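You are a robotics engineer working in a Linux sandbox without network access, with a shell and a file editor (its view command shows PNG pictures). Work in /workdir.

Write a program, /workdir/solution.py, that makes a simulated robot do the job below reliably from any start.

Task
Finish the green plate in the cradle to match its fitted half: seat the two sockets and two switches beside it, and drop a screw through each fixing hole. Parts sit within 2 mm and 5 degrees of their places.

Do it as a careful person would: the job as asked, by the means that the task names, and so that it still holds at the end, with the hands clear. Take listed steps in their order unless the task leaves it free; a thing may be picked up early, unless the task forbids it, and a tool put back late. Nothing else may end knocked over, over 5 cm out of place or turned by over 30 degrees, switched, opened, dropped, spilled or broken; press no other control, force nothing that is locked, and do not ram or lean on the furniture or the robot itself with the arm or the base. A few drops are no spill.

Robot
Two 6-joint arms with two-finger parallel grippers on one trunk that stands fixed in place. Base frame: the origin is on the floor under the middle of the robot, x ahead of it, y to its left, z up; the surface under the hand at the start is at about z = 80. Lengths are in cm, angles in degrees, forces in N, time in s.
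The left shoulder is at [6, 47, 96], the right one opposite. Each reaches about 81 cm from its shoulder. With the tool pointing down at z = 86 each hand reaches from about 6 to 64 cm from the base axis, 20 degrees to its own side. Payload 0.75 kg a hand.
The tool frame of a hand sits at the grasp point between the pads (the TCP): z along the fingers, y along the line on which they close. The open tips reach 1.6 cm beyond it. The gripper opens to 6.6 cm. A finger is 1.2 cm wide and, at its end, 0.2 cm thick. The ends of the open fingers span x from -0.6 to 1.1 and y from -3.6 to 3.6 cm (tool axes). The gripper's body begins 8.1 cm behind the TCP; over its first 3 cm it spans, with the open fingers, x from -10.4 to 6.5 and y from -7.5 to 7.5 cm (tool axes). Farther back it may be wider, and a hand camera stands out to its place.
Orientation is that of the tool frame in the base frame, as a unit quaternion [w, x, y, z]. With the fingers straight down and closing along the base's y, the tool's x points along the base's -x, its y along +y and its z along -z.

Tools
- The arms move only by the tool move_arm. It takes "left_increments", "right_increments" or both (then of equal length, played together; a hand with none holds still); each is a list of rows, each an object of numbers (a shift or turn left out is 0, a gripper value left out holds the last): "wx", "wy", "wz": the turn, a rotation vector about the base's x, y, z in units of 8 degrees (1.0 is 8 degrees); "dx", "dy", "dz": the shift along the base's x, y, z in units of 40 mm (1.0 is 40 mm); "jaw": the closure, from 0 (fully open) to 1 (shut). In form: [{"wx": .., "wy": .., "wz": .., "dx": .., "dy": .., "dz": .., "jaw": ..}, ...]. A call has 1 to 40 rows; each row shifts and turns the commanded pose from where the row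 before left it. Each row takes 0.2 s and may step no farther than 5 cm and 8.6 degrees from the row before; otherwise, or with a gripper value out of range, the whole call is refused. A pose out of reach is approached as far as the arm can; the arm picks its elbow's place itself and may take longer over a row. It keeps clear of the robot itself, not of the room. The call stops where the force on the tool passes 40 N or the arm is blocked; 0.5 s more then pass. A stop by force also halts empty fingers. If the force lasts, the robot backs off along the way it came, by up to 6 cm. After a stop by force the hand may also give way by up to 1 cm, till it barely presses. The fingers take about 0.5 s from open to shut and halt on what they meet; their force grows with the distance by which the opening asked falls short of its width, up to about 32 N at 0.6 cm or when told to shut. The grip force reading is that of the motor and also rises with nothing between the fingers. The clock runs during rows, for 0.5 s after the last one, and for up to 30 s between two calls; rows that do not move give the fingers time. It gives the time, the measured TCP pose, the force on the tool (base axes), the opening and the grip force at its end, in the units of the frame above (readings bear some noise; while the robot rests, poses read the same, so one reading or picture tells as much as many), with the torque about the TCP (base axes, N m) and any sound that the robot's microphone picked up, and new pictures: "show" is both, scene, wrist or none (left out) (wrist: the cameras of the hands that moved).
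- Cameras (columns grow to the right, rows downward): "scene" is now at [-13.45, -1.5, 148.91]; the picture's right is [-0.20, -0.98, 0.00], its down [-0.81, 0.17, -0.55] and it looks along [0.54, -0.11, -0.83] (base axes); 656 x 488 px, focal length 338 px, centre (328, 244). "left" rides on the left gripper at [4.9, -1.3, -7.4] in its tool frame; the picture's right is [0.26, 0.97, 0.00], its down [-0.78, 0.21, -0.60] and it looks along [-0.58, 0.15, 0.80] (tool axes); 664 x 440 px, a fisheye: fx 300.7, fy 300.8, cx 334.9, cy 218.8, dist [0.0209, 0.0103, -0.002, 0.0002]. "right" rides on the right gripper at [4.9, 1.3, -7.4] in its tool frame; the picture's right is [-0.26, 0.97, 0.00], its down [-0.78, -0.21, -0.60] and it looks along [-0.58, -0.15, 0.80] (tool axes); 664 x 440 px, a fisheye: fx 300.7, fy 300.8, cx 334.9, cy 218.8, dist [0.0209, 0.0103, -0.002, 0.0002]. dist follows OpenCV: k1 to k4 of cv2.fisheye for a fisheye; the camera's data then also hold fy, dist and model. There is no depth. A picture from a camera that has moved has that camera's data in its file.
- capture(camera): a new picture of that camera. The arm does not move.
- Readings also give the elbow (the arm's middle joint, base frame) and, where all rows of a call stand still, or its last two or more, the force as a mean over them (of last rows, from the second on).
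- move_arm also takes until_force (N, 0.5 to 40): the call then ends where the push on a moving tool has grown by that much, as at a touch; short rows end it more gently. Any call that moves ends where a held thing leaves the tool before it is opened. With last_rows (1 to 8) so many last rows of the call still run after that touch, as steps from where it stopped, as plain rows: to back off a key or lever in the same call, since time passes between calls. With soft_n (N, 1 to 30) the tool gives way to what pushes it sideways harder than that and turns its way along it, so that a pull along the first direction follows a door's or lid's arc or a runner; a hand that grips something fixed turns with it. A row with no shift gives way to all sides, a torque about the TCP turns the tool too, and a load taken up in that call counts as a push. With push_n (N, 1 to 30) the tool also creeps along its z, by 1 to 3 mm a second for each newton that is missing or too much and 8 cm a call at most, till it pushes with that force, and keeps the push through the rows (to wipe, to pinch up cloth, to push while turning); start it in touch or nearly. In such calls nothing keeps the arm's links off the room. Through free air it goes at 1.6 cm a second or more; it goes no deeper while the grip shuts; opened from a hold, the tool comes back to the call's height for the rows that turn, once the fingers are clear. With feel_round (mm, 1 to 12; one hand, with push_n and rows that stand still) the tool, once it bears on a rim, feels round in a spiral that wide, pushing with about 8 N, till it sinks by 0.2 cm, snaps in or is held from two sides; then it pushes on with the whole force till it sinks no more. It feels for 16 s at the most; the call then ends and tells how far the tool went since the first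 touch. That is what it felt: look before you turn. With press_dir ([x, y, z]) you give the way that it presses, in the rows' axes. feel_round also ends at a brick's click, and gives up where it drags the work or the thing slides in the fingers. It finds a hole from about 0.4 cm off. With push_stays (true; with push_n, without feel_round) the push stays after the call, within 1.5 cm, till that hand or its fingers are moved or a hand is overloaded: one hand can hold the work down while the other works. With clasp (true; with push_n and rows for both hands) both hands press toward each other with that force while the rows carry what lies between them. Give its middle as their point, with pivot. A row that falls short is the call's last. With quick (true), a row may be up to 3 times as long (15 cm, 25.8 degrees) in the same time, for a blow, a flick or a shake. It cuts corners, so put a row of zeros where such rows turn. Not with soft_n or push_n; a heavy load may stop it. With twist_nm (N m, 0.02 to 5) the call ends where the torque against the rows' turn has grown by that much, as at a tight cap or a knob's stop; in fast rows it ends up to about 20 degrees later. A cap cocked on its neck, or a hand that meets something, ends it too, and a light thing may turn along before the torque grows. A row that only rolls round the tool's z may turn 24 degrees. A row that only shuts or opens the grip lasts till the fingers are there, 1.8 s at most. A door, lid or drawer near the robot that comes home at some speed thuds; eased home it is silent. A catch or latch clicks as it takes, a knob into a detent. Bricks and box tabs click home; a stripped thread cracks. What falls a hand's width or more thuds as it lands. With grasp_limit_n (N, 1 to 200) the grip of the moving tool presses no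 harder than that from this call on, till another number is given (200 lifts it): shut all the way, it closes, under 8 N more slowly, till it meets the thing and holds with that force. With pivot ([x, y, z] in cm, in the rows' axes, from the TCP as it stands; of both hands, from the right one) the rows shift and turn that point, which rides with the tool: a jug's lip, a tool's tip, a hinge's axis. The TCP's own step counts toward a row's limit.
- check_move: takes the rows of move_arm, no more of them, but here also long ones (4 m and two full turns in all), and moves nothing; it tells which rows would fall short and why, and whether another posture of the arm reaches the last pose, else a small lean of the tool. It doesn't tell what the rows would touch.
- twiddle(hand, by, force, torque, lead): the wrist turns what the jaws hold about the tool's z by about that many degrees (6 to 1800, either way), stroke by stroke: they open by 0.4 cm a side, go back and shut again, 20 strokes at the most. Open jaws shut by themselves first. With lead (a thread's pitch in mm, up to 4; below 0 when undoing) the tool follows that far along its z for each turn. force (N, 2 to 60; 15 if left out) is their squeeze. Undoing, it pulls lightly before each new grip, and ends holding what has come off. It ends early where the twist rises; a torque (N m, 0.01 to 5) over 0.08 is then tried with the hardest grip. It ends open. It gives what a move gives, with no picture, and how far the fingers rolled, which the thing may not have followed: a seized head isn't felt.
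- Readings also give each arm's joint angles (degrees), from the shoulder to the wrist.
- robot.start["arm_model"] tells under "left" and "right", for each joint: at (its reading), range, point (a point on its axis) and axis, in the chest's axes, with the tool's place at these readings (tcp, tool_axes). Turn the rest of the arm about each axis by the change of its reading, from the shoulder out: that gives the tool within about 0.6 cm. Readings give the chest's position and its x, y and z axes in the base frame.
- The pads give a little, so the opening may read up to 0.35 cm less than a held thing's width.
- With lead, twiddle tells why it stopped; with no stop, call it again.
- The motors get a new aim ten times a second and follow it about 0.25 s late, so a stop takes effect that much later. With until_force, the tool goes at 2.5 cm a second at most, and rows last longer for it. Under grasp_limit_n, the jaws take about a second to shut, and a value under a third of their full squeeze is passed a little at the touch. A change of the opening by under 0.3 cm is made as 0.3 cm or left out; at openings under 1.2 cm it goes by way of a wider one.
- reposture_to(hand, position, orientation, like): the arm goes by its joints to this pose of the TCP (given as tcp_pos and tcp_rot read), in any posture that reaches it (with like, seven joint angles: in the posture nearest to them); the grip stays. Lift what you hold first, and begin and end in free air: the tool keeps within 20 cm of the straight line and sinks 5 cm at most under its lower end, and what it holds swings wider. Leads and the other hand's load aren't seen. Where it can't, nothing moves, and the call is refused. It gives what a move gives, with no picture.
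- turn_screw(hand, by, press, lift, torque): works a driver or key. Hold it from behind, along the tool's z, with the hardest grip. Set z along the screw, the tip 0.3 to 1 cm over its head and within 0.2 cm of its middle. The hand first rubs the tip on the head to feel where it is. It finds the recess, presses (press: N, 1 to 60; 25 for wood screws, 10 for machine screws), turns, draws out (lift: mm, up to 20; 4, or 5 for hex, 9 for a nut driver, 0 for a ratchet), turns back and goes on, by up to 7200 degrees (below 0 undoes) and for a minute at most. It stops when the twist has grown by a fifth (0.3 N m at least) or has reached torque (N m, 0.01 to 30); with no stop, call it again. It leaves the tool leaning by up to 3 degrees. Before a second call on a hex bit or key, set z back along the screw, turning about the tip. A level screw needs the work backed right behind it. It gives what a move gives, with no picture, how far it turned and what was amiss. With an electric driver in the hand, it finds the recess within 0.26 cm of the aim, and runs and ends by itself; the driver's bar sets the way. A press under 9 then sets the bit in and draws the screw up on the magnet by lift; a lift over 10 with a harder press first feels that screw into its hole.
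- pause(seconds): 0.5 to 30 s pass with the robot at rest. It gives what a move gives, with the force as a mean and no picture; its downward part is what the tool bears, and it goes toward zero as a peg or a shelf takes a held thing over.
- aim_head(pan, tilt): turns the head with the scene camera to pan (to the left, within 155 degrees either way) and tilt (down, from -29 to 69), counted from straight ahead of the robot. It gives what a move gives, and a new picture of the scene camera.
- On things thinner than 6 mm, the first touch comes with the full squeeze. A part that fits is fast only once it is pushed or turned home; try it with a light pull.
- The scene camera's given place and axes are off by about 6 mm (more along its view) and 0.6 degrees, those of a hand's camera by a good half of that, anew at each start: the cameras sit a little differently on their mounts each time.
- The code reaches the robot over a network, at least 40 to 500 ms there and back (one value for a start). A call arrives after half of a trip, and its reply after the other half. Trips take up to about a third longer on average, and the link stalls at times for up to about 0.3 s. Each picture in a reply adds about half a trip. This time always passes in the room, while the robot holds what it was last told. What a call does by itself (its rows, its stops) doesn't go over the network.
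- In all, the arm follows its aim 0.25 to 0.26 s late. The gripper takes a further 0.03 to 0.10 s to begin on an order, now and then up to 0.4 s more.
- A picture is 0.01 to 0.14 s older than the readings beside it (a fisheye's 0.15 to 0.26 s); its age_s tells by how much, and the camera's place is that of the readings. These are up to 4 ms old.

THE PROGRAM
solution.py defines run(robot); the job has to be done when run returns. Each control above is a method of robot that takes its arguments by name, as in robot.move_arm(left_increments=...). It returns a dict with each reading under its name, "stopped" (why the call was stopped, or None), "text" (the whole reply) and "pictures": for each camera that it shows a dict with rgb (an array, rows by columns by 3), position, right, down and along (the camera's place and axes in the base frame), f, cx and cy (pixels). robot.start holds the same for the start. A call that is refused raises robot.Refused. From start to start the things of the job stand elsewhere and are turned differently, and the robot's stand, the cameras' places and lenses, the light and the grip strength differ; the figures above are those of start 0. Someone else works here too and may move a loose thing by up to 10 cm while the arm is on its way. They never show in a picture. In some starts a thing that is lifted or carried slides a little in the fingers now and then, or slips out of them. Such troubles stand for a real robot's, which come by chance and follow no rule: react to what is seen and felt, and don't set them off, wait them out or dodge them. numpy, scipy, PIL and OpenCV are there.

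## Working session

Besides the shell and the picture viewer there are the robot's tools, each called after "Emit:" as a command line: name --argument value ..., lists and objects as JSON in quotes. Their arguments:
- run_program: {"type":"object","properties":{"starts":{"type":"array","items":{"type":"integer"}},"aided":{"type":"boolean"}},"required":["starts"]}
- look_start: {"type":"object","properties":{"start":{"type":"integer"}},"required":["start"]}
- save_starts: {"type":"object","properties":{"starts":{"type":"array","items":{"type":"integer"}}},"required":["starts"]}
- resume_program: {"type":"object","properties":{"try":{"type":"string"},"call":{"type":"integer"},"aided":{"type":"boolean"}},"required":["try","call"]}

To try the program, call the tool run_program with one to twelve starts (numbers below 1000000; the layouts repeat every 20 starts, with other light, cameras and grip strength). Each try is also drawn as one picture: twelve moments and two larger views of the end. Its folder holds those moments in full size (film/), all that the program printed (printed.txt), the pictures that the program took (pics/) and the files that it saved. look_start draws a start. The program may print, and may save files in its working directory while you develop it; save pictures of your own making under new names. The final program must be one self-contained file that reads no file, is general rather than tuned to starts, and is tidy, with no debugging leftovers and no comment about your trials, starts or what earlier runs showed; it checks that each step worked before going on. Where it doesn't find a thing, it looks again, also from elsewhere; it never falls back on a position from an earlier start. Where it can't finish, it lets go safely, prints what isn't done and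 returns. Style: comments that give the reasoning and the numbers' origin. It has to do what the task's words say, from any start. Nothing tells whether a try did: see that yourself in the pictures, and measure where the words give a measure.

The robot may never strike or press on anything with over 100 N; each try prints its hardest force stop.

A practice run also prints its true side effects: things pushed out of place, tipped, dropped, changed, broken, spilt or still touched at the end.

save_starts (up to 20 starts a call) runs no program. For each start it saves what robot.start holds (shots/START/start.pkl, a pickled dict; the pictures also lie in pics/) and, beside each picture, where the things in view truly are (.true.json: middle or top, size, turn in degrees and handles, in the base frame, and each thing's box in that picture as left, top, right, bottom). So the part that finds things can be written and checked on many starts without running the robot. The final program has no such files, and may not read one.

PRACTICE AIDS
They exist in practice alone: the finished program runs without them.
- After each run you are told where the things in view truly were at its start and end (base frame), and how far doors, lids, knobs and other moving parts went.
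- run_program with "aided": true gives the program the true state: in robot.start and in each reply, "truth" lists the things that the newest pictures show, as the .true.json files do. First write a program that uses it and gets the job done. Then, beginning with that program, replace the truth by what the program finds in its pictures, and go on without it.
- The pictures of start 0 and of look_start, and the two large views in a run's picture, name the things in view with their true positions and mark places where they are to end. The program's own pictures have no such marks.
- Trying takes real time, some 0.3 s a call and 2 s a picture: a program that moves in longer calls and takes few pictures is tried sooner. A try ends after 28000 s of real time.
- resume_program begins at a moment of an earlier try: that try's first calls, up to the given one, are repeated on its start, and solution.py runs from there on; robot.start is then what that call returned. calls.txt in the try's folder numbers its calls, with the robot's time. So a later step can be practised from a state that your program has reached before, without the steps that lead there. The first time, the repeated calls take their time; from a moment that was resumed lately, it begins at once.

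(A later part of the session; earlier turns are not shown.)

View /workdir/m.png

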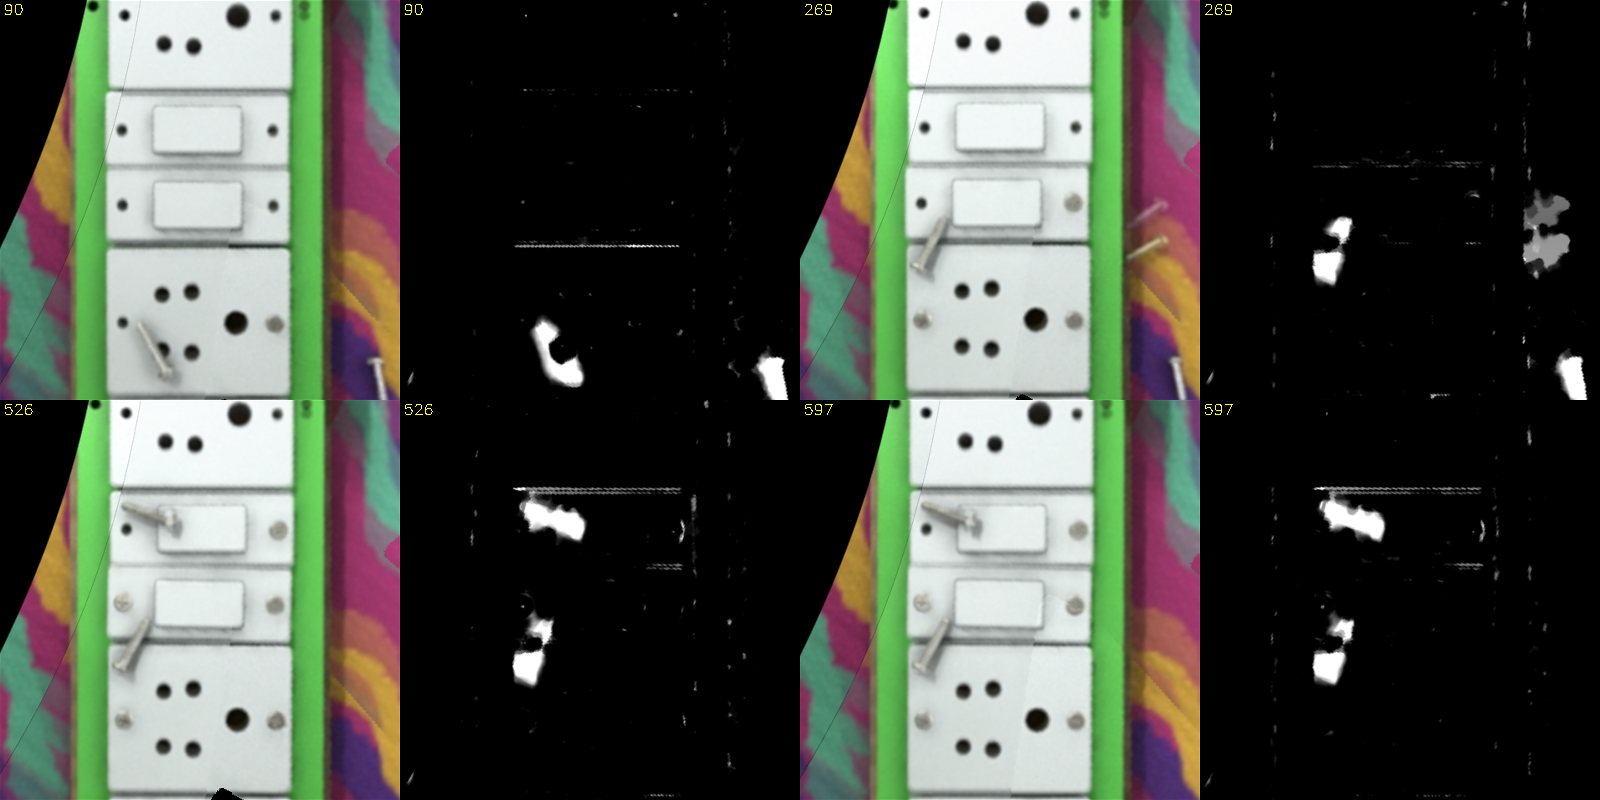

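```bash
cd /workdir && ls && wc -l src/*.py && cat mk.py && cat src/a_head.py src/b_geom.py
```

```text
cal
ck.py
dev
dl.py
e.py
e1.py
e2.py
e3.py
e4.py
ed.py
gs.py
hd.py
held.py
hl.py
hs.py
hs2.py
hs3.py
hs4.py
hv.py
lib.py
m.png
mk.py
mont.py
pics
pk.py
r1.py
r2.py
rp.py
runs
sc.py
sc2.py
sc3.py
shots
solution.py
src
st
start0
sv.py
svl.py
sy.py
t.py
t10.py
t11.py
t2.py
t3.py
t4.py
t5.py
t6.py
t7.py
t8.py
t9.py
tab.py
tr.py
vp.py
w1.py
w2.py
w3.py
w4.py
    12 src/a_head.py
   242 src/b_geom.py
   214 src/c_cloth.py
    87 src/d_edges.py
   235 src/e_models.py
    76 src/g_chain.py
   253 src/h_arm.py
   227 src/k_scene.py
   162 src/l_spot_parts.py
   362 src/m_parts.py
   183 src/p_spot_screws.py
   391 src/q_screws.py
    89 src/z_job.py
  2533 total
# builds solution.py from src/ plus an optional dev tail
import glob,sys
s=''.join(open(f).read() for f in sorted(glob.glob('src/*.py')))
for f in sys.argv[1:]: s+='\n\n'+open(f).read()
open('solution.py','w').write(s)
compile(s,'s','exec')
import copy
import itertools
from functools import cached_property

import cv2
import numpy as np
from scipy.spatial.transform import Rotation

# Lengths are in cm. A pose is a 4 x 4 matrix. "World" is the base frame as the
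# cameras see it; the arms' readings lie up to 1 cm and 6 degrees off it.
TABLE = 80.0
X, Y, Z = np.eye(3)


# ---------------------------------------------------------------- geometry

def unit(v):
    return v / np.linalg.norm(v, axis=-1, keepdims=True)


def turn(axis, degrees):
    return cv2.Rodrigues(np.radians(degrees) * unit(np.array(axis, float)))[0]


def rotvec(R):
    return Rotation.from_matrix(R).as_rotvec()


def angle(a, b):
    """Degrees between two directions."""
    return np.degrees(np.arccos(np.clip(unit(a) @ unit(b), -1, 1)))


def pose(R=None, p=(0, 0, 0)):
    T = np.eye(4)
    if R is not None:
        T[:3, :3] = R
    T[:3, 3] = p
    return T


def inv(T):
    return pose(T[:3, :3].T, -T[:3, :3].T @ T[:3, 3])


def apply(T, points):
    return np.asarray(points) @ T[:3, :3].T + T[:3, 3]


def shifted(T, by):
    return pose(T[:3, :3], T[:3, 3] + by)


def nudged(T, d):
    """T shifted by d[:3] and turned about its own origin by the rotation vector d[3:]."""
    return pose(cv2.Rodrigues(np.array(d[3:6], float))[0] @ T[:3, :3], T[:3, 3] + d[:3])


def between(A, B):
    """The six numbers d with nudged(A, d) = B."""
    return np.r_[B[:3, 3] - A[:3, 3], rotvec(B[:3, :3] @ A[:3, :3].T)]


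def yaw_of(T):
    return np.degrees(np.arctan2(T[1, 0], T[0, 0]))


def circle(radius, count=12):
    return np.array([turn(Z, 360 * k / count) @ X * radius for k in range(count)])


def motion_matrix(arms):
    """How points at these arms from a pose's origin move with nudged(): n x 3 x 6."""
    J = np.zeros((len(arms), 3, 6))
    J[:, :, :3] = np.eye(3)
    for k, axis in enumerate(np.eye(3)):
        J[:, :, 3 + k] = np.cross(axis, arms)
    return J


# ---------------------------------------------------------------- pictures

def blur(image, sigma):
    return cv2.GaussianBlur(image, (0, 0), sigma)


def ramp(x, zero, one):
    return np.clip((x - zero) / (one - zero), 0, 1)


def disc(radius):
    return cv2.getStructuringElement(cv2.MORPH_ELLIPSE, (2 * radius + 1,) * 2)


def grown(mask, radius):
    return cv2.dilate(mask.astype(np.uint8), disc(radius)) > 0


def sample(image, uv):
    """The image's values at the pixels uv (n x 2 or n x m x 2), 0 outside it."""
    uv = np.asarray(uv, np.float32)
    if uv.ndim == 2:
        return sample(image, uv[None])[0]
    return cv2.remap(image, uv, None, cv2.INTER_LINEAR, borderValue=0)


def peaks(scores, least, apart):
    """Row and column of the highest places of a map, best first, at least so far apart."""
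    scores, found = np.array(scores, np.float32), []
    while scores.max() > least:
        v, u = np.unravel_index(np.argmax(scores), scores.shape)
        found.append((v, u))
        cv2.circle(scores, (int(u), int(v)), apart, float(least) - 1, -1)
    return found


class Lens:
    """Pixels to directions in the camera's frame and back, pinhole or OpenCV fisheye."""

    def __init__(self, picture):
        self.f = np.array([picture["f"], picture.get("fy", picture["f"])])
        self.centre = np.array([picture["cx"], picture["cy"]])
        self.theta = np.linspace(0, 1.5, 3000)
        if picture.get("model") == "fisheye":
            self.radius = self.theta * np.polyval([*picture["dist"][::-1], 1], self.theta ** 2)
        else:
            self.radius = np.tan(self.theta)
        rows, columns = picture["rgb"].shape[:2]
        self.pixels = np.dstack(np.meshgrid(np.arange(columns), np.arange(rows))).astype(float)
        self.all_rays = self.rays(self.pixels)

    def rays(self, uv):
        xy = (np.asarray(uv, float) - self.centre) / self.f
        r = np.hypot(xy[..., 0], xy[..., 1]) + 1e-12
        theta = np.interp(r, self.radius, self.theta)
        return np.concatenate([xy * (np.sin(theta) / r)[..., None], np.cos(theta)[..., None]], -1)

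    def project(self, points):
        r = np.hypot(points[..., 0], points[..., 1]) + 1e-12
        radius = np.interp(np.arctan2(r, points[..., 2]), self.theta, self.radius)
        return points[..., :2] * (radius / r)[..., None] * self.f + self.centre


class View:
    """A picture and the pose T of its camera in the world."""

    def __init__(self, picture, lens):
        self.lens = lens
        self.rgb = np.asarray(picture["rgb"], np.float32)
        axes = np.array([picture["right"], picture["down"], picture["along"]], float).T
        self.read = pose(Rotation.from_matrix(axes).as_matrix(), picture["position"])
        self.T = self.read.copy()
        self.free = np.ones(self.rgb.shape[:2], np.float32)       # 0 where the hand hides the scene

    @property
    def high(self):
        return np.maximum.reduce(cv2.split(self.rgb))

    @property
    def low(self):
        return np.minimum.reduce(cv2.split(self.rgb))

    @property
    def green(self):
        r, g, b = cv2.split(self.rgb)
        return g - np.maximum(r, b)

    @cached_property
    def leafy(self):
        """The pixels with the plate's hue, which glare leaves when it takes the colour's strength.
        Its blue is as far under its green as its red is; the teal stripes' only a third as far."""
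        r, g, b = cv2.split(self.rgb)
        return (self.green > 0.05 * g + 3) & (g - b > 0.6 * (g - r))

    @cached_property
    def white(self):
        """How like the parts' faces each pixel is, 0 to 1: nearly colourless and bright beside the
        cloth round it. That has a saturation of about 0.6, and half of that under glare."""
        def of_cloth(image, usual):
            return (blur(image * self.magenta, 20) + 0.01 * usual) / (blur(np.float32(self.magenta), 20) + 0.01)
        saturation = 1 - self.low / (self.high + 1)
        relative = saturation / np.minimum(of_cloth(saturation, 0.6), 0.56)
        return ramp(relative, 0.62, 0.32) * ramp(self.low / of_cloth(self.high, self.level), 0.65, 0.98)

    @property
    def pale(self):
        """The same for a part in any light and from any side: colourless, but not black like
        the arms, nor greenish like the teal stripes under glare."""
        greener = (self.rgb[..., 1] - self.rgb[..., 0]) / (self.high + 1)
        return ramp(self.low / (self.high + 1), 0.62, 0.8) * ramp(self.high / self.level, 0.25, 0.4) * ramp(greener, 0.16, 0.08)

    @cached_property
    def pits(self):
        """Dark spots up to 25 pixels across: the share of the light that they lack."""
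        low = blur(self.low, 1.0)
        around = cv2.morphologyEx(low, cv2.MORPH_CLOSE, disc(12))
        return (around - low) / (around + 20)

    @cached_property
    def steel(self):
        """How like a screw each pixel is, 0 to 1. Steel's weakest colour is over 0.85 of its
        strongest, the cloth's under 0.7, but for teal under glare and the grey seam where it meets magenta."""
        r, g, b = cv2.split(blur(self.rgb, 0.6))
        high, low = np.maximum.reduce([r, g, b]) + 3, np.minimum.reduce([r, g, b])
        redder = (r - g) / high
        seam = np.minimum(-cv2.erode(redder, disc(2)), cv2.dilate(redder, disc(2)))
        return ramp(low / high, 0.66, 0.84) * ramp(seam, 0.2, 0.08) * ramp(redder, -0.15, -0.05)

    @cached_property
    def gleam(self):
        """How like a lying screw's lit back each pixel is, 0 to 1: a pale line up to 10 pixels wide
        whose weakest colour outshines that of its ground. A thin teal stripe is greener."""
        r, g, b = cv2.split(blur(self.rgb, 0.6))
        high, low = np.maximum.reduce([r, g, b]) + 3, np.minimum.reduce([r, g, b])
        ridge = cv2.morphologyEx(low, cv2.MORPH_TOPHAT, disc(5)) / (low + 20)
        return ramp(ridge, 0.05, 0.22) * ramp(low / high, 0.52, 0.7) * ramp((g - r) / high, 0.15, 0.05)

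    @cached_property
    def magenta(self):
        """The pixels with the cloth's ground colour."""
        r, g, b = cv2.split(blur(self.rgb, 0.7))
        total = r + g + b + 20
        return (r - g > 0.06 * total) & (b - g > 0.025 * total) & (r > 40)

    @cached_property
    def level(self):
        """The cloth's brightness, as the measure of the exposure."""
        return np.median(self.high[self.magenta]) if self.magenta.any() else 200.0

    @property
    def eye(self):
        return self.T[:3, 3]

    def project(self, points):
        return self.lens.project(apply(inv(self.T), points))

    def rays(self, uv):
        return self.lens.rays(uv) @ self.T[:3, :3].T

    def meet(self, rays, z):
        """Where world rays from the camera meet the level z; far off if they miss it."""
        return self.eye + rays * ((z - self.eye[2]) / np.minimum(rays[..., 2:], -1e-3))

    def on_level(self, uv, z):
        return self.meet(self.rays(uv), z)

    def ground(self, step=1):
        """The table point behind every step-th pixel."""
        return self.meet(self.lens.all_rays[::step, ::step] @ self.T[:3, :3].T, TABLE)

    def gain(self, points):
        """Pixels moved per cm that each point moves in the world: n x 2 x 3."""
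        uv = self.project(points)
        return np.stack([(self.project(points + 0.01 * a) - uv) / 0.01 for a in np.eye(3)], -1)
```

```bash
cd /workdir && cat src/p_spot_screws.py
```

```text
# ---------------------------------------------------------------- seeing screws

HEAD_RADIUS, SHANK_RADIUS = 0.28, 0.135
SHANK = 1.7                      # from the middle of the head to the tip
HOLES = [(slot, x) for slot in SLOTS for x in (FIXING, -FIXING)]


class Screw:
    """A screw: the middle of its head, and the direction from there to its tip."""
    box = np.array([[-0.1, -0.2, -0.2], [SHANK, 0.2, 0.2]])

    def __init__(self, head, axis, score):
        self.head, self.axis, self.score = head, axis, score
        self.lying = axis[2] > -0.5
        across = unit(np.cross(Z + 1e-6 * X, axis))
        self.T = pose(np.column_stack([axis, across, np.cross(axis, across)]), head)
        self.middle, self.tip = head + 0.8 * axis, head + SHANK * axis


def balanced(inside, around):
    """A stencil that counts for a shape and as much against the band round it."""
    band = around & ~inside
    return [inside - band * inside.sum() / band.sum()]


def find_heads(views, centre, reach, cell, least):
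    """Standing screws whose heads are on the centre's level. A domed head's outline lies 0.07 lower."""
    def stencil(points):
        radius = np.linalg.norm(points, axis=-1)
        return balanced(radius < HEAD_RADIUS, radius < 1.6 * HEAD_RADIUS)
    found = find_shape(views, lambda view: [view.steel], stencil, 0.48, centre, reach, centre[2] - 0.07, [0], cell, least)
    return [Screw(T[:3, 3] + 0.07 * Z, -Z, score) for score, T in found]


def find_lying(views, centre, reach, floor, yaws, cell, least):
    """Steel shapes of a screw that lies on this floor. It rests on head and tip, 5 degrees aslant."""
    def stencil(points):
        return balanced(*(within(points, 0 * X, 1.8 + rim, 0.25 + rim) | within(points, -0.8 * X, 0.2 + rim, 0.52 + rim)
                          for rim in (0, 0.36)))
    found = find_shape(views, lambda view: [view.gleam], stencil, 1.2, centre, reach, floor + 0.22, yaws, cell, least)
    return [Screw(apply(T, (-0.8, 0, 0.06)), T[:3, :3] @ turn(Y, 5) @ X, score) for score, T in found]


def focused(views, screw, turns=(0, 180)):
    """The screw where the pictures agree best: a lying one by its turn, a standing one by its height."""
    if screw.lying:
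        yaws = bearing(screw.axis) + np.add.outer(turns, range(-12, 13, 3)).ravel()
        return (find_lying(views, screw.middle, 0.4, screw.head[2] - HEAD_RADIUS, yaws, 0.03, 0) or [screw])[0]
    best = (find_heads(views, screw.head, 0.3, 0.03, 0) or [screw])[0]
    for step in (0.9, 0.9, 0.4, 0.2, 0.1, 0.05):
        near = [found for way in (Z, -Z) for found in find_heads(views, best.head + step * way, 0.1 + step, 0.03, 0.2)]
        best = max([best] + near, key=lambda found: found.score)
    return best


def seen_again(view, screw, least):
    """The screw as a close picture shows it, or None if it is gone. A lying one may not gleam toward this side."""
    if screw.lying:
        seen = focused([view], screw, [0])
        return seen if seen.score > 0.4 and np.linalg.norm(seen.head - screw.head) < 0.18 else screw
    found = find_heads([view], screw.head, 0.4, 0.02, least)
    return found[0] if found and np.linalg.norm(found[0].head - screw.head) < 0.35 else None


def unhidden(views, *fixtures):
    """Copies of the views that leave out what the tops of these (pose, box) hide."""
    views = [copy.copy(view) for view in views]
    for view, (T, box) in itertools.product(views, fixtures):
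        if T is not None:
            top = np.array([[*box[0, :2], box[1, 2]], box[1]])
            view.free = view.free * ~hull_mask(view.lens, box_corners(inv(view.T) @ T, top))
    return views


def spot_screws(views, place, centre, reach, least):
    """The loose screws in these pictures; they score 0.4 to 0.8. Tacks and the screws that hold
    block and cradle down look the same from above, but do not stand proud."""
    def on_table(screws, views):
        """The table goes on for 2.8 cm beyond the magenta, under a dark hem and a wooden strip."""
        return [focused(views, screw) for screw, inland in zip(screws, place.cloth.inland([one.middle for one in screws]))
                if inland > -2.2 and box_distance(screw.head, place.plate, CRADLE + [0 * Z, 5 * Z]) > 0]
    views, found = unhidden(views, *((place.plate, box) for box in CRADLE_PIECES[1:])), []
    for height in (SHANK, SHANK + 0.8, SHANK + 1.4):      # on the cloth, in one of the block's holes, on the block
        found += on_table(find_heads(views, np.r_[centre[:2], TABLE + height], reach, 0.08, least - 0.02), views)
    for level, seen in ((BLOCK_TOP, views), (TABLE, unhidden(views, (place.block, BLOCK)))):
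        lying = find_lying(seen, centre, reach, level, range(0, 360, 10), 0.08, least - 0.1)
        found += on_table([screw for screw in lying if place.floor(screw.head) == level], seen)
    screws = []
    for screw in sorted(found, key=lambda screw: -screw.score):
        height = screw.head[2] - place.floor(screw.head)
        proud = screw.lying or 0.4 < height < SHANK + 0.6
        if proud and height > SHANK:                      # a bright head looks wider, and so higher, than it is
            screw = (find_heads(views, screw.head + (SHANK - height) * Z, 0.4, 0.03, 0) or [screw])[0]
        in_clutter = apply(inv(place.plate), screw.head)[0] > place.OTHERS + 4
        if (proud and screw.score > (0.6 if in_clutter else least)
                and all(box_distance(screw.head, other.T, other.box) > 0.3 for other in screws)):
            screws.append(screw)
    return screws


def find_strays(views, bare, place):
    """Screws that lie on the plate or on its parts. Steel does not stand out there, so they are told by what
    has changed since the bare pictures, taken from the same places. The parts' play shifts an edge by 3 pixels."""
    changes = []
    for view, before in zip(views, bare):
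        then = before.project(view.meet(view.lens.all_rays @ view.T[:3, :3].T, FACE))
        now, was = blur(view.low, 0.6), sample(blur(before.low, 0.6), then)
        view = copy.copy(view)
        view.free = view.free * (sample(before.free, then) > 0.99)
        was *= np.median((now / (was + 1))[view.free > 0])
        change = np.maximum(cv2.erode(was, disc(3)) - now, now - cv2.dilate(was, disc(3))) / (np.maximum(now, was) + 20)
        view.gleam = cv2.morphologyEx(ramp(change, 0.05, 0.15), cv2.MORPH_CLOSE, disc(3))
        changes.append(view)
    strays = []
    for level in (FACE, PLATE_TOP):
        for screw in find_lying(changes, apply(place.plate, -7 * Y), 9, level, range(0, 360, 10), 0.08, 0.3):
            screw = focused(changes, screw)
            if screw.score > 0.42 and place.floor(screw.head) == level and place.floor(screw.middle) >= PLATE_TOP:
                strays.append(screw)
    return strays


def hole_state(view, plate, slot, x):
    """Whether a seated part's fixing hole is "empty", "filled" or has a screw "stuck" in it; None if it is hidden.

    An empty hole is a black dot on white: its middle's darkness less twice that of a ring just inside a
    head's rim is over 0.27, and under 0.11 with a head there. A stuck screw shows only its shank's width.
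    """
    seat = plate @ pose(None, (0, slot[1], FLANGE))
    at = apply(fit_seated(view, slot[0], seat)[0], x * X)
    if sample(view.free, view.project(at + circle(0.3))).min() < 1:
        return None
    dot = darkness(view, at + circle(0.05)).mean() - 2 * darkness(view, at + circle(0.25, 24)).mean()
    steps = np.arange(-0.4, 0.41, 0.02)
    across = np.outer(steps, unit(np.cross(Z, at - view.eye)))
    profile = np.max([darkness(view, at + across + h * Z) for h in (0, 0.05, 0.1, 0.15, 0.2)], 0)
    width = np.ptp(steps[profile >= 0.35 * profile.max()])
    print("  state", slot[1], x, "dot", round(float(dot), 2), "width", round(width, 2))  #DEV
    if dot > 0.22:
        return "empty"
    return "filled" if width > HEAD_RADIUS + SHANK_RADIUS else "stuck"


def fit_held_screw(views, mount, screw):
    """The screw between the fingers, in the hand frame, from pictures with a socket behind it.

    It mirrors what is round it, so it is told only as the shape that is neither white nor
    strongly coloured in any picture; that also takes out the socket's holes and most shadow.
    """
    view = copy.copy(views[0])
    view.T = mount
    fingers = finger_mask(view.lens, mount, view.opening)
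    near = (np.linalg.norm(view.lens.pixels - view.project(screw.head), axis=-1) < 70) & ~fingers
    whites = [np.percentile(one.low[near], 85) for one in views]
    light = np.max([one.low / white for one, white in zip(views, whites)], 0)
    colour = np.max([(one.high - one.low) / white for one, white in zip(views, whites)], 0)
    light = np.float32(np.where(fingers, 1, blur(light, 0.5)))
    light /= cv2.morphologyEx(light, cv2.MORPH_CLOSE, disc(9)) + 0.01
    light = cv2.morphologyEx(light, cv2.MORPH_OPEN, np.ones((1, 7)))       # a lit shank is dark at its rims only
    solid = ramp(light, 0.9, 0.75) * ramp(blur(colour, 0.7), 0.28, 0.15)
    used = near & (np.abs(view.eye[1] + 10.5 * view.lens.all_rays @ mount[1, :3]) < 0.7)
    uv, solid = view.lens.pixels[used], 2 * solid[used] - 1

    def best_of(start, shifts, pitches, leans):
        across = unit(np.cross(Y, start.head - view.eye))
        found = []
        for shift, pitch, lean in itertools.product(shifts, pitches, leans):
            head = start.head + shift * across
            axis = unit(turn(Y, pitch) @ start.axis + np.radians(lean) * Y)
            ends = np.array([head, head + (SHANK - SHANK_RADIUS) * axis])
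            (a, b), scale = view.project(ends), view.lens.f[0] / np.linalg.norm(ends - view.eye, axis=1)
            along = np.clip((uv - a) @ (b - a) / ((b - a) @ (b - a) + 1e-9), 0, 1)
            shank = np.linalg.norm(uv - a - np.outer(along, b - a), axis=1) - SHANK_RADIUS * scale[1]
            flat = np.hypot(np.cos(np.radians(angle(axis, head - view.eye))), 0.5)
            cap = np.linalg.norm((uv - a) / (1, min(flat, 1)), axis=1) - HEAD_RADIUS * scale[0]
            score = ramp(np.minimum(shank, cap), 0.7, -0.7) @ solid
            found.append((score - 30 * np.linalg.norm(head - screw.head) - 0.1 * angle(axis, screw.axis), head, axis))
        score, head, axis = max(found, key=lambda match: match[0])
        return Screw(head, axis, score)
    rough = best_of(screw, (-0.4, -0.2, 0, 0.2, 0.4), range(-72, 73, 6), (-10, -5, 0, 5, 10))
    return best_of(rough, np.linspace(-0.15, 0.15, 11), range(-10, 11), (-3, -1.5, 0, 1.5, 3))
```

```bash
cd /workdir && head -c 29000 src/q_screws.py
```

```text
# ---------------------------------------------------------------- the screws

class ScrewWork:
    """Drops the screws in, with the right hand. A screw is held by its head, where it can
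    pivot about the closing line under a push of 1 to 2 N at its tip."""
    SLANT = 20                   # degrees toward the camera at which the tip shows clear of the fingers
    CARRY = FACE + 3.0           # the fingertips' height on the way
    ASIDE = (0.1, 0.3, -0.25, 0.4, -0.42)        # where a screw may be across the fingertips, which are 1 cm wide

    def __init__(self, place):
        self.place, self.arm = place, place.right
        self.open = list(HOLES)
        self.held = None                     # the screw that is held, in the hand frame
        self.lost = None                     # where a screw was missed, fell or was laid down
        self.missed = []                     # for each pick that brought no screw: the place, and whether it was a sweep
        self.fresh = []                      # the screws that have had a close look since the last pick
        self.bare = []                       # pictures of the seated parts, from before the first screw
        self.searches = 0

    @property
    def least(self):
        """The score from which a match counts; it sinks when the table has to be searched again."""
        return 0.35 - 0.025 * min(self.searches, 3)

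    def spot(self, views):
        place = self.place
        place.screws = spot_screws(views, place, apply(place.plate, (-1, -21, 0)), 28, self.least)
        print("screws", [(round(float(s.score), 2), int(s.lying), s.head.round(1).tolist()) for s in place.screws])  #DEV

    def search(self):
        """Looks the table over anew, each time from other sides and a little farther."""
        place, views = self.place, []
        self.searches += 1
        spread = 1 + 0.15 * min(self.searches, 3)
        for x, y in place.ROUND:
            target = apply(place.plate, (x if x < 0 else x * spread + 3, (y + 15) * spread - 15, TABLE - PLATE_TOP))
            view = place.visit(self.arm, target, 18, (0, 50, -50)[self.searches % 3])
            if view is not None and view.located:
                views.append(view)
                place.cloth.add(view)
        self.spot(views)
        self.review()

    def inspect(self, spot, reach):
        """Notes anew the screws round a spot, seen from three sides, as a screw gleams only toward some."""
        place = self.place
        views = [place.visit(self.arm, spot, 15, swing, slant) for swing, slant in ((70, 12), (0, 0), (-70, 12))]
        views = [view for view in views if view is not None]
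        found = spot_screws(views, place, spot, reach, self.least) if views else []
        found = [screw for screw in found if np.linalg.norm((screw.middle - spot)[:2]) < reach]
        place.screws = [screw for screw in place.screws if np.linalg.norm((screw.middle - spot)[:2]) >= reach] + found
        print("inspect", place.robot.n, [(round(float(s.score), 2), int(s.lying), s.head.round(1).tolist()) for s in found])  #DEV
        self.fresh += found
        if box_distance(spot, place.plate, CRADLE) < 1.5:
            self.review()

    def review(self):
        """Looks at the plate anew: which holes are open, and whether a screw lies astray on it."""
        place, stuck = self.place, []
        views = place.plate_views()
        strays = find_strays(views, self.bare, place)
        place.screws = [screw for screw in place.screws if place.floor(screw.middle) < PLATE_TOP] + strays
        self.fresh += strays

        def to_stray(hole):
            at = apply(place.plate, (hole[1], hole[0][1], FLANGE))
            return min([box_distance(at, screw.T, screw.box) for screw in strays], default=9)
        for hole in HOLES:
            states = {hole_state(view, place.plate, *hole) for view in views} - {None}
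            if states == {"empty"} and hole not in self.open:
                self.open.append(hole)
            elif states and "empty" not in states and to_stray(hole) > 0.7:
                self.open = [other for other in self.open if other != hole]
                stuck += [hole] * (states == {"stuck"})
        # There is one screw for each hole, so a stray that is left over covers its own.
        if strays and not self.open:
            self.open.append(min(HOLES, key=to_stray))
        if strays or stuck: say(place.robot.n, "review", len(self.open), stuck, [(round(float(s.score), 2), apply(inv(place.plate), s.head).round(1).tolist()) for s in strays])  #DEV
        for hole in stuck:
            self.press_home(*hole)

    def misses(self, screw):
        return [swept for spot, swept in self.missed if np.linalg.norm(screw.middle - spot) < 0.6]

    def next_screw(self):
        """The best screw to take, or None: strays on the plate, then clear matches, and of those the standing
        ones, as they are in the way. A doubtful one that the fingers have missed twice waits for the next search."""
        place = self.place

        def rank(screw):
            return (screw.lying + len(self.misses(screw)) - screw.head[2] / 10 - min(screw.score, 0.5) * 20
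                    - 5 * (place.floor(screw.middle) >= PLATE_TOP))
        while self.open:
            screws = [screw for screw in place.screws if len(self.misses(screw)) < (6 if screw.score > 0.55 else 2) + self.searches]
            screw = min(screws, key=rank, default=None)
            if screw is None or screw in self.fresh or (screw.score > 0.55 and not screw.lying):
                return screw
            self.inspect(screw.middle, 3)
        return None

    def grasps(self, screw, floor):
        """The ways to take a screw by its head: cost, opening, and the hand's pose as a path of one.

        A standing screw is taken from any side and at the slant that suits the hole,
        a lying one across its length with the fingertips on the table.
        """
        outward = bearing(screw.head - self.arm.chain.shoulder)
        yaws = bearing(screw.axis) + np.array([0, 180]) if screw.lying else outward + np.arange(-150, 151, 15)
        for yaw, tilt, aside in itertools.product(yaws, range(-30, 31, 10), self.ASIDE):
            for variant in (0, 12, -12) if screw.lying else (0.55, 0.3):
                R = aimed(yaw, tilt)
                if screw.lying:
                    R = turn(screw.axis, variant) @ R
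                    T = kept_over(pose(R, screw.head - aside * R[:, 0] - Z), 0.4, floor + 0.06)
                    cost = 0.3 * angle(R.T @ screw.axis, turn(Y, self.SLANT) @ Z)
                else:
                    T = kept_over(pose(R, screw.head - R @ (aside, 0, -variant)), 0.4, floor + 0.18)
                    cost = abs(tilt + self.SLANT) + 15 * (tilt > 0) + abs(yaw - outward) / 15 + 60 * (0.55 - variant)
                cost += 200 * max(0.2 + apply(inv(T), screw.head)[2], 0) + 200 * max(abs(aside) - 0.2, 0)
                yield from ((cost, 1.6, [T]), (cost + 8, 1.25, [T]))

    def sweeps(self, screw, floor):
        """The same for pushing a screw along a wall of block or cradle, till it is 2 cm clear of them.

        The inner face of the rear finger pushes, leaning back so as not to ride up on the screw.
        It meets the end that is nearer to the wall, which swings the other one outward.
        """
        place = self.place
        fixtures = [(T, box) for T, box in ((place.block, BLOCK), (place.plate, CRADLE)) if T is not None]
        wall = min(fixtures, key=lambda fixture: box_distance(screw.head, *fixture))
        if box_distance(screw.head, *wall) > 2 or floor > TABLE:
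            return
        near = min(screw.head, screw.tip, key=lambda end: box_distance(end, *wall))
        for way in np.array([X, -X, Y, -Y]) @ wall[0][:3, :3].T:
            behind = (screw.middle - near) @ way
            track = near + np.outer(behind + np.arange(20), way) - 2 * Z
            level = np.c_[track[:, :2], np.full(len(track), TABLE)]
            clear = np.min([box_distance(level, *fixture) - 2 for fixture in fixtures] + [place.cloth.inland(level)], 0) > 0
            if not clear[3:].any():
                continue
            track = track[:4 + np.argmax(clear[3:])]
            for side, tilt, aside in itertools.product((90, -90), range(-20, 21, 10), self.ASIDE):
                R = turn(np.cross(Z, way), -10) @ aimed(bearing(way) + side, tilt)
                cost = 100 * (2 - screw.lying) + len(track) - 40 * behind + abs(tilt) / 5 + 200 * max(abs(aside) - 0.2, 0)
                yield cost, 3.0, [kept_over(pose(R, at - aside * R[:, 0]), 3.0, floor + 0.06) for at in track]

    def choose(self, screw):
        """The best grasp or sweep, with earlier misses and a want of room counted in.
        Another lying screw (0.5 high) may be pushed aside if there is no better way."""
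        place, floor, least, best = self.place, self.place.floor(screw.head), np.inf, None
        options = [(cost + 80 * self.misses(screw).count(len(path) > 1), opening, path)
                   for cost, opening, path in (*self.grasps(screw, floor), *self.sweeps(screw, floor))]
        for cost, opening, path in sorted(options, key=lambda option: option[0]):
            if cost > least:
                break
            room = place.clearance(path[0], opening, floor)
            cost += 150 * max(0.6 - room, 0) + 300 * max(0.25 - room, 0) + 200 * (room < 0.02)
            if (cost < least and all(place.clearance(T, opening, floor + 0.3 * (floor == TABLE)) > 0.02 for T in path)
                    and all(self.arm.posture(T) is not None for T in (shifted(path[0], 4 * Z), *path[::-3]))):
                least, best = cost, (opening, path)
        if best is None:
            self.missed.append((screw.middle, False))
            raise Trouble("the fingers have no room at a screw")
        print("grasp", screw.head.round(2), screw.lying, "cost", round(least), best[0], len(best[1]), "axis", (best[1][0][:3, :3].T @ screw.axis).round(2), "room", round(self.place.clearance(best[1][0], best[0], floor), 2))  #DEV
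        return best

    def straddle(self, screw, opening, path):
        """Brings the open fingers down round a screw and along the path, as a last close look sets it right."""
        place, arm = self.place, self.arm
        arm.set_jaw(3.0)
        arm.travel(shifted(path[0], max(2.2, FACE + 0.6 - path[0][2, 3]) * Z), self.CARRY)
        seen = seen_again(place.look(arm), screw, self.least - 0.1)
        if seen is None:
            raise Trouble("a screw is not where it was seen")
        print("  seen", round(float(seen.score), 2), (seen.head - screw.head).round(2))  #DEV
        start, end = (shifted(T, seen.head - screw.head) for T in (path[0], path[-1]))
        # Beside a wall the fingers come down a little off it, and then go in along their edges.
        entry = max((shifted(start, by * unit(start[:3, 0] * (1, 1, 0))) for by in (0, 0.3, -0.3)),
                    key=lambda T: min(round(place.clearance(T, opening, place.floor(screw.head)), 1), 0.3))
        arm.set_jaw(opening)
        arm.settle(shifted(entry, max(1.1, TABLE + 2.3 - start[2, 3]) * Z), (0.12, 0.12, 0.2), 0.5 * Z)
        if screw.lying or len(path) > 1:
            # An aim 2 mm too low keeps the fingertips on the table with about 2 N.
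            arm.settle(shifted(entry, 0.3 * Z), (0.12, 0.12, 0.15), 0.5 * Z)
            arm.line(shifted(start, 0.2 * Z), shifted(start, -0.22 * Z), shifted(end, -0.22 * Z), pace=0.15, free=False)
        else:
            arm.settle(start, (0.13, 0.1, 0.1), 0.3 * Z, 4)
        return seen

    def pick(self, screw):
        """Takes a screw by its head and tells so, or else gets it to where it can be taken next time."""
        arm = self.arm
        tight = self.place.floor(screw.head) == BLOCK_TOP and not screw.lying and len(self.misses(screw)) % 2
        opening, path = self.choose(screw)
        self.missed.append((screw.middle, len(path) > 1))
        seen = self.straddle(screw, opening, path)
        if tight:
            self.rock()
        if tight or len(path) > 1:
            self.lost = path[-4:][0][:3, 3]
            arm.release(opening)
            return False
        arm.grip(0, grasp_limit_n=200)
        hand = inv(arm.hand)
        self.held = Screw(apply(hand, seen.head) * (1, 0, 1), unit(hand[:3, :3] @ screw.axis * (1, 0, 1)), 0)
        print("  gripped", arm.opening, apply(hand, seen.head).round(2))  #DEV
        if arm.opening > 0.08:
            arm.holds = screw
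            arm.line(shifted(arm.hand, 2.0 * Z), pace=0.3, free=False)
        if arm.opening <= 0.08:
            raise Trouble("the fingers missed a screw")
        if not self.holds_head():
            self.set_down()
            return False
        self.missed.pop()
        return True

    def rock(self):
        """Frees a screw that sits so tight in the block that the fingers slide off it. Pushed to and fro
        between loose fingers it works its way out; 2 cm of aim move the hand by 5 mm, with about 17 N."""
        arm, T = self.arm, self.arm.hand
        arm.grip(0.9)
        arm.line(*(shifted(T, 2.0 * (-1) ** k * T[:3, 1]) for k in range(10)), T, pace=0.2, free=False)

    def holds_head(self):
        """The pads give a little: a head reads 0.43, the shank under 0.2."""
        return 0.3 < self.arm.opening < 0.65

    def slant(self):
        return np.degrees(np.arctan2(self.held.axis[0], self.held.axis[2]))

    def hangs_well(self):
        """At less slant the head hides the tip; at more the picture does not tell the slant."""
        return -3 < self.slant() < 29

    def straighten(self):
        """Pivots the held screw to the right slant against a side of the block.

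        The hand tilts till the screw points down at the wood, and sets the tip on it. The head
        then swings up about the tip, so that this need not slide, while the hand tilts back.
        The swing is made for a screw that lies right across the fingers, and so suits any.
        """
        place, arm, head = self.place, self.arm, self.held.head
        way = np.sign(self.slant() - self.SLANT)
        options = []
        for out, along, start in itertools.product((X, -X, Y, -Y), (0, 0.6, -0.6), (30, 40, 50, 58)):
            if place.block is None:
                break
            tip = apply(place.block, (out + along * np.cross(Z, out)) * BLOCK[1] + SHANK_RADIUS * out - 0.65 * Z)
            out = place.block[:3, :3] @ out

            def at(off_plumb, slant, beyond):
                R = aimed(bearing(way * out), way * off_plumb - slant)
                return pose(R, tip + turn(np.cross(Z, out), off_plumb) @ Z * (SHANK - SHANK_RADIUS) - R @ head - beyond * out)
            # The arm gives way by 2 mm before the screw pivots; a little more at first keeps the tip from sliding up.
            swing = [at(*stage) for stage in np.linspace((start, 90 * way, 0.35), (12, self.SLANT, 0.2), 4)]
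            path = [shifted(swing[0], 1.2 * out + 3 * Z), shifted(swing[0], out), *swing, shifted(swing[-1], out + 2.5 * Z)]
            near = min([np.linalg.norm((other.middle - tip - out)[:2]) for other in place.screws], default=9)
            if near > 2.5 and min(place.clearance(T, 0.5) for T in path) > 0.1:
                postures = [arm.posture(T) for T in path]
                if all(q is not None for q in postures):
                    strain = max(np.abs(q[3:] - (0, 1.2, 0)).sum() for q in postures)
                    options.append((strain + abs(along) + start / 20, path))
        if not options:
            raise Trouble("there is no free side of the block to turn the screw against")
        path = min(options, key=lambda option: option[0])[1]
        print("  straighten from", round(self.slant()), "tilt", round(angle(path[2][:3, 2], -Z)), "at", apply(inv(place.block), path[2][:3, 3]).round(1), len(options))  #DEV
        arm.travel(path[0], self.CARRY)
        place.look(arm)
        arm.settle(path[1], (0.2, 0.3, 0.2), 0.5 * Z, 3)
        arm.line(*path[2:-1], pace=0.8, free=False)
        arm.line(path[-1], free=False)
        self.held = Screw(head, turn(Y, self.SLANT) @ Z, 0)

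    def plumb(self, tip):
        """The hand's pose at which the held screw hangs plumb with its tip there."""
        R = aimed(bearing(tip - self.arm.chain.shoulder), -self.slant())
        R = cv2.Rodrigues(np.cross(R @ self.held.axis, -Z))[0] @ R
        return pose(R, tip - R @ self.held.tip)

    def measure(self, slot):
        """Measures how the screw sits in the fingers: twice before the face of the nearer socket, once before the cloth."""
        place, arm, views = self.place, self.arm, []
        y = min((y for kind, y in SLOTS if kind == "socket"), key=lambda y: abs(y - slot[1]))
        for x, aside, distance in ((0.3, -0.45, 3.0), (0.3, 0.45, 1.8), (5.5, 0, 3.0)):
            backdrop = apply(place.plate, (x, y + aside, FLANGE))
            T = self.plumb(backdrop)
            T = shifted(T, distance * unit((T @ arm.mount)[:3, 3] - backdrop))
            if views or np.linalg.norm(T[:3, 3] - arm.hand[:3, 3]) < 7:
                arm.line(T)
            else:
                arm.travel(T, self.CARRY)
            if not self.holds_head():
                raise Trouble("the screw has slipped")
            views.append(place.look(arm))
        before = self.held  #DEV
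        self.held = fit_held_screw(views[:2], arm.mount, self.held)
        print("  held", self.place.robot.n, self.held.head.round(2), "slant", round(self.slant(), 1), "lean", round(57 * self.held.axis[1], 1), "score", round(self.held.score), "tip moved", (self.held.tip - before.tip).round(2))  #DEV

    def insert(self, slot, x):
        """Pecks at the hole till the tip goes in, and tells whether it did.

        The rounded tip draws the loose part under it from 1.2 mm off. Each push goes only 3 mm
        beyond where the tip is (2 N), so that a miss hardly pivots the screw.
        """
        place, arm = self.place, self.arm
        seat = place.plate @ pose(None, (0, slot[1], FLANGE))
        under = apply(seat, x * X)

        def tip():
            return apply(arm.hand, self.held.tip)
        arm.line(self.plumb(under + 1.3 * Z))
        view = place.look(arm)
        view.free = view.free * ~grown(hull_mask(view.lens, box_corners(inv(arm.mount) @ self.held.T, Screw.box)), 1)
        T, share, _ = fit_seated(view, slot[0], seat)
        target = apply(T if share > 0.4 else seat, x * X)
        print("  hole", (target - under).round(2), round(share, 2))  #DEV
        drift = 0                            # of the first peck; the second one allows for it
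        for _ in range(2):
            arm.settle(self.plumb(target + 0.35 * Z), (0.08, 0.07, 0.15), 0.4 * Z, 4)
            arm.line(self.plumb(target - 0.25 * Z - drift), pace=0.12, free=False)
            depth, gain, drift = FACE - tip()[2], 1, np.clip(tip() - target, -0.15, 0.15) * (1, 1, 0)
            print("  peck", self.place.robot.n, (tip() - target).round(2))  #DEV
            while 0.03 < depth < 0.75 and gain > 0.12:
                aim = under if depth > 0.2 else target
                arm.line(self.plumb(aim - min(depth + 0.33, 0.95) * Z), pace=0.12, free=False)
                depth, gain = FACE - tip()[2], FACE - tip()[2] - depth
                print("    on", (tip() - target).round(2))  #DEV
            if depth > 0.72:
                return True
            arm.line(shifted(arm.hand, (depth + 0.8) * Z), pace=0.3, free=False)
        return False

    def press_home(self, slot, x):
        """Taps a screw that has stuck on its way down with the shut fingers, by 2 N at a time."""
        arm = self.arm
        head = apply(self.place.plate, (x, slot[1], FLANGE + 0.25))
        T = pose(aimed(bearing(head - arm.chain.shoulder)), head)
        arm.set_jaw(0)
        arm.travel(shifted(T, 2.2 * Z), self.CARRY)
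        arm.settle(shifted(T, 1.5 * Z), (0.15, 0.08, 0.2), 0.5 * Z)
        for _ in range(6):
            height = arm.hand[2, 3] - head[2]
            if height > 0.15:
                arm.line(shifted(T, (height - 0.35) * Z), pace=0.12, free=False)
        arm.release(3.0, 2.5)

    def set_down(self):
        """Lays the held screw on a free spot, from which it can be taken anew."""
        place, arm = self.place, self.arm
        self.lost = place.free_spots(arm.holds, arm)[0]
        T = pose(aimed(bearing(self.lost - arm.chain.shoulder)), self.lost + 2.2 * Z)
        arm.travel(T, self.CARRY)
        arm.line(shifted(T, (TABLE + 0.15 - min(apply(T, self.held.tip)[2], T[2, 3])) * Z), pace=0.4, free=False)
        arm.release(3.0)

    def step(self):
        """Brings one screw into the next open hole, or does what has to come before that."""
        place, arm = self.place, self.arm
        self.bare = self.bare or place.plate_views()
        if self.lost is not None:
            spot, self.lost = self.lost, None
            return self.inspect(np.r_[spot[:2], place.floor(spot)], 5)
        screw = self.next_screw()
        if screw is None:
            self.search()
            raise Trouble("no loose screw was in view")
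        place.screws.remove(screw)
        self.lost, self.fresh = screw.middle, []
        if not self.pick(screw):
            return
        slot, x = self.open[0]
        for _ in range(6):
            if not self.hangs_well():
                self.straighten()
            self.measure(slot)
            if self.hangs_well() and self.insert(slot, x):
                break
        else:
            self.open.append(self.open.pop(0))
            self.set_down()
            self.review()
            raise Trouble("a screw does not go into its hole")
        arm.release(1.6, 2.5)
        self.lost = arm.hand[:3, 3]
        if hole_state(place.look(arm), place.plate, slot, x) != "filled":
            raise Trouble("a screw is not down in its hole")
        self.lost = None
        self.open.pop(0)
```

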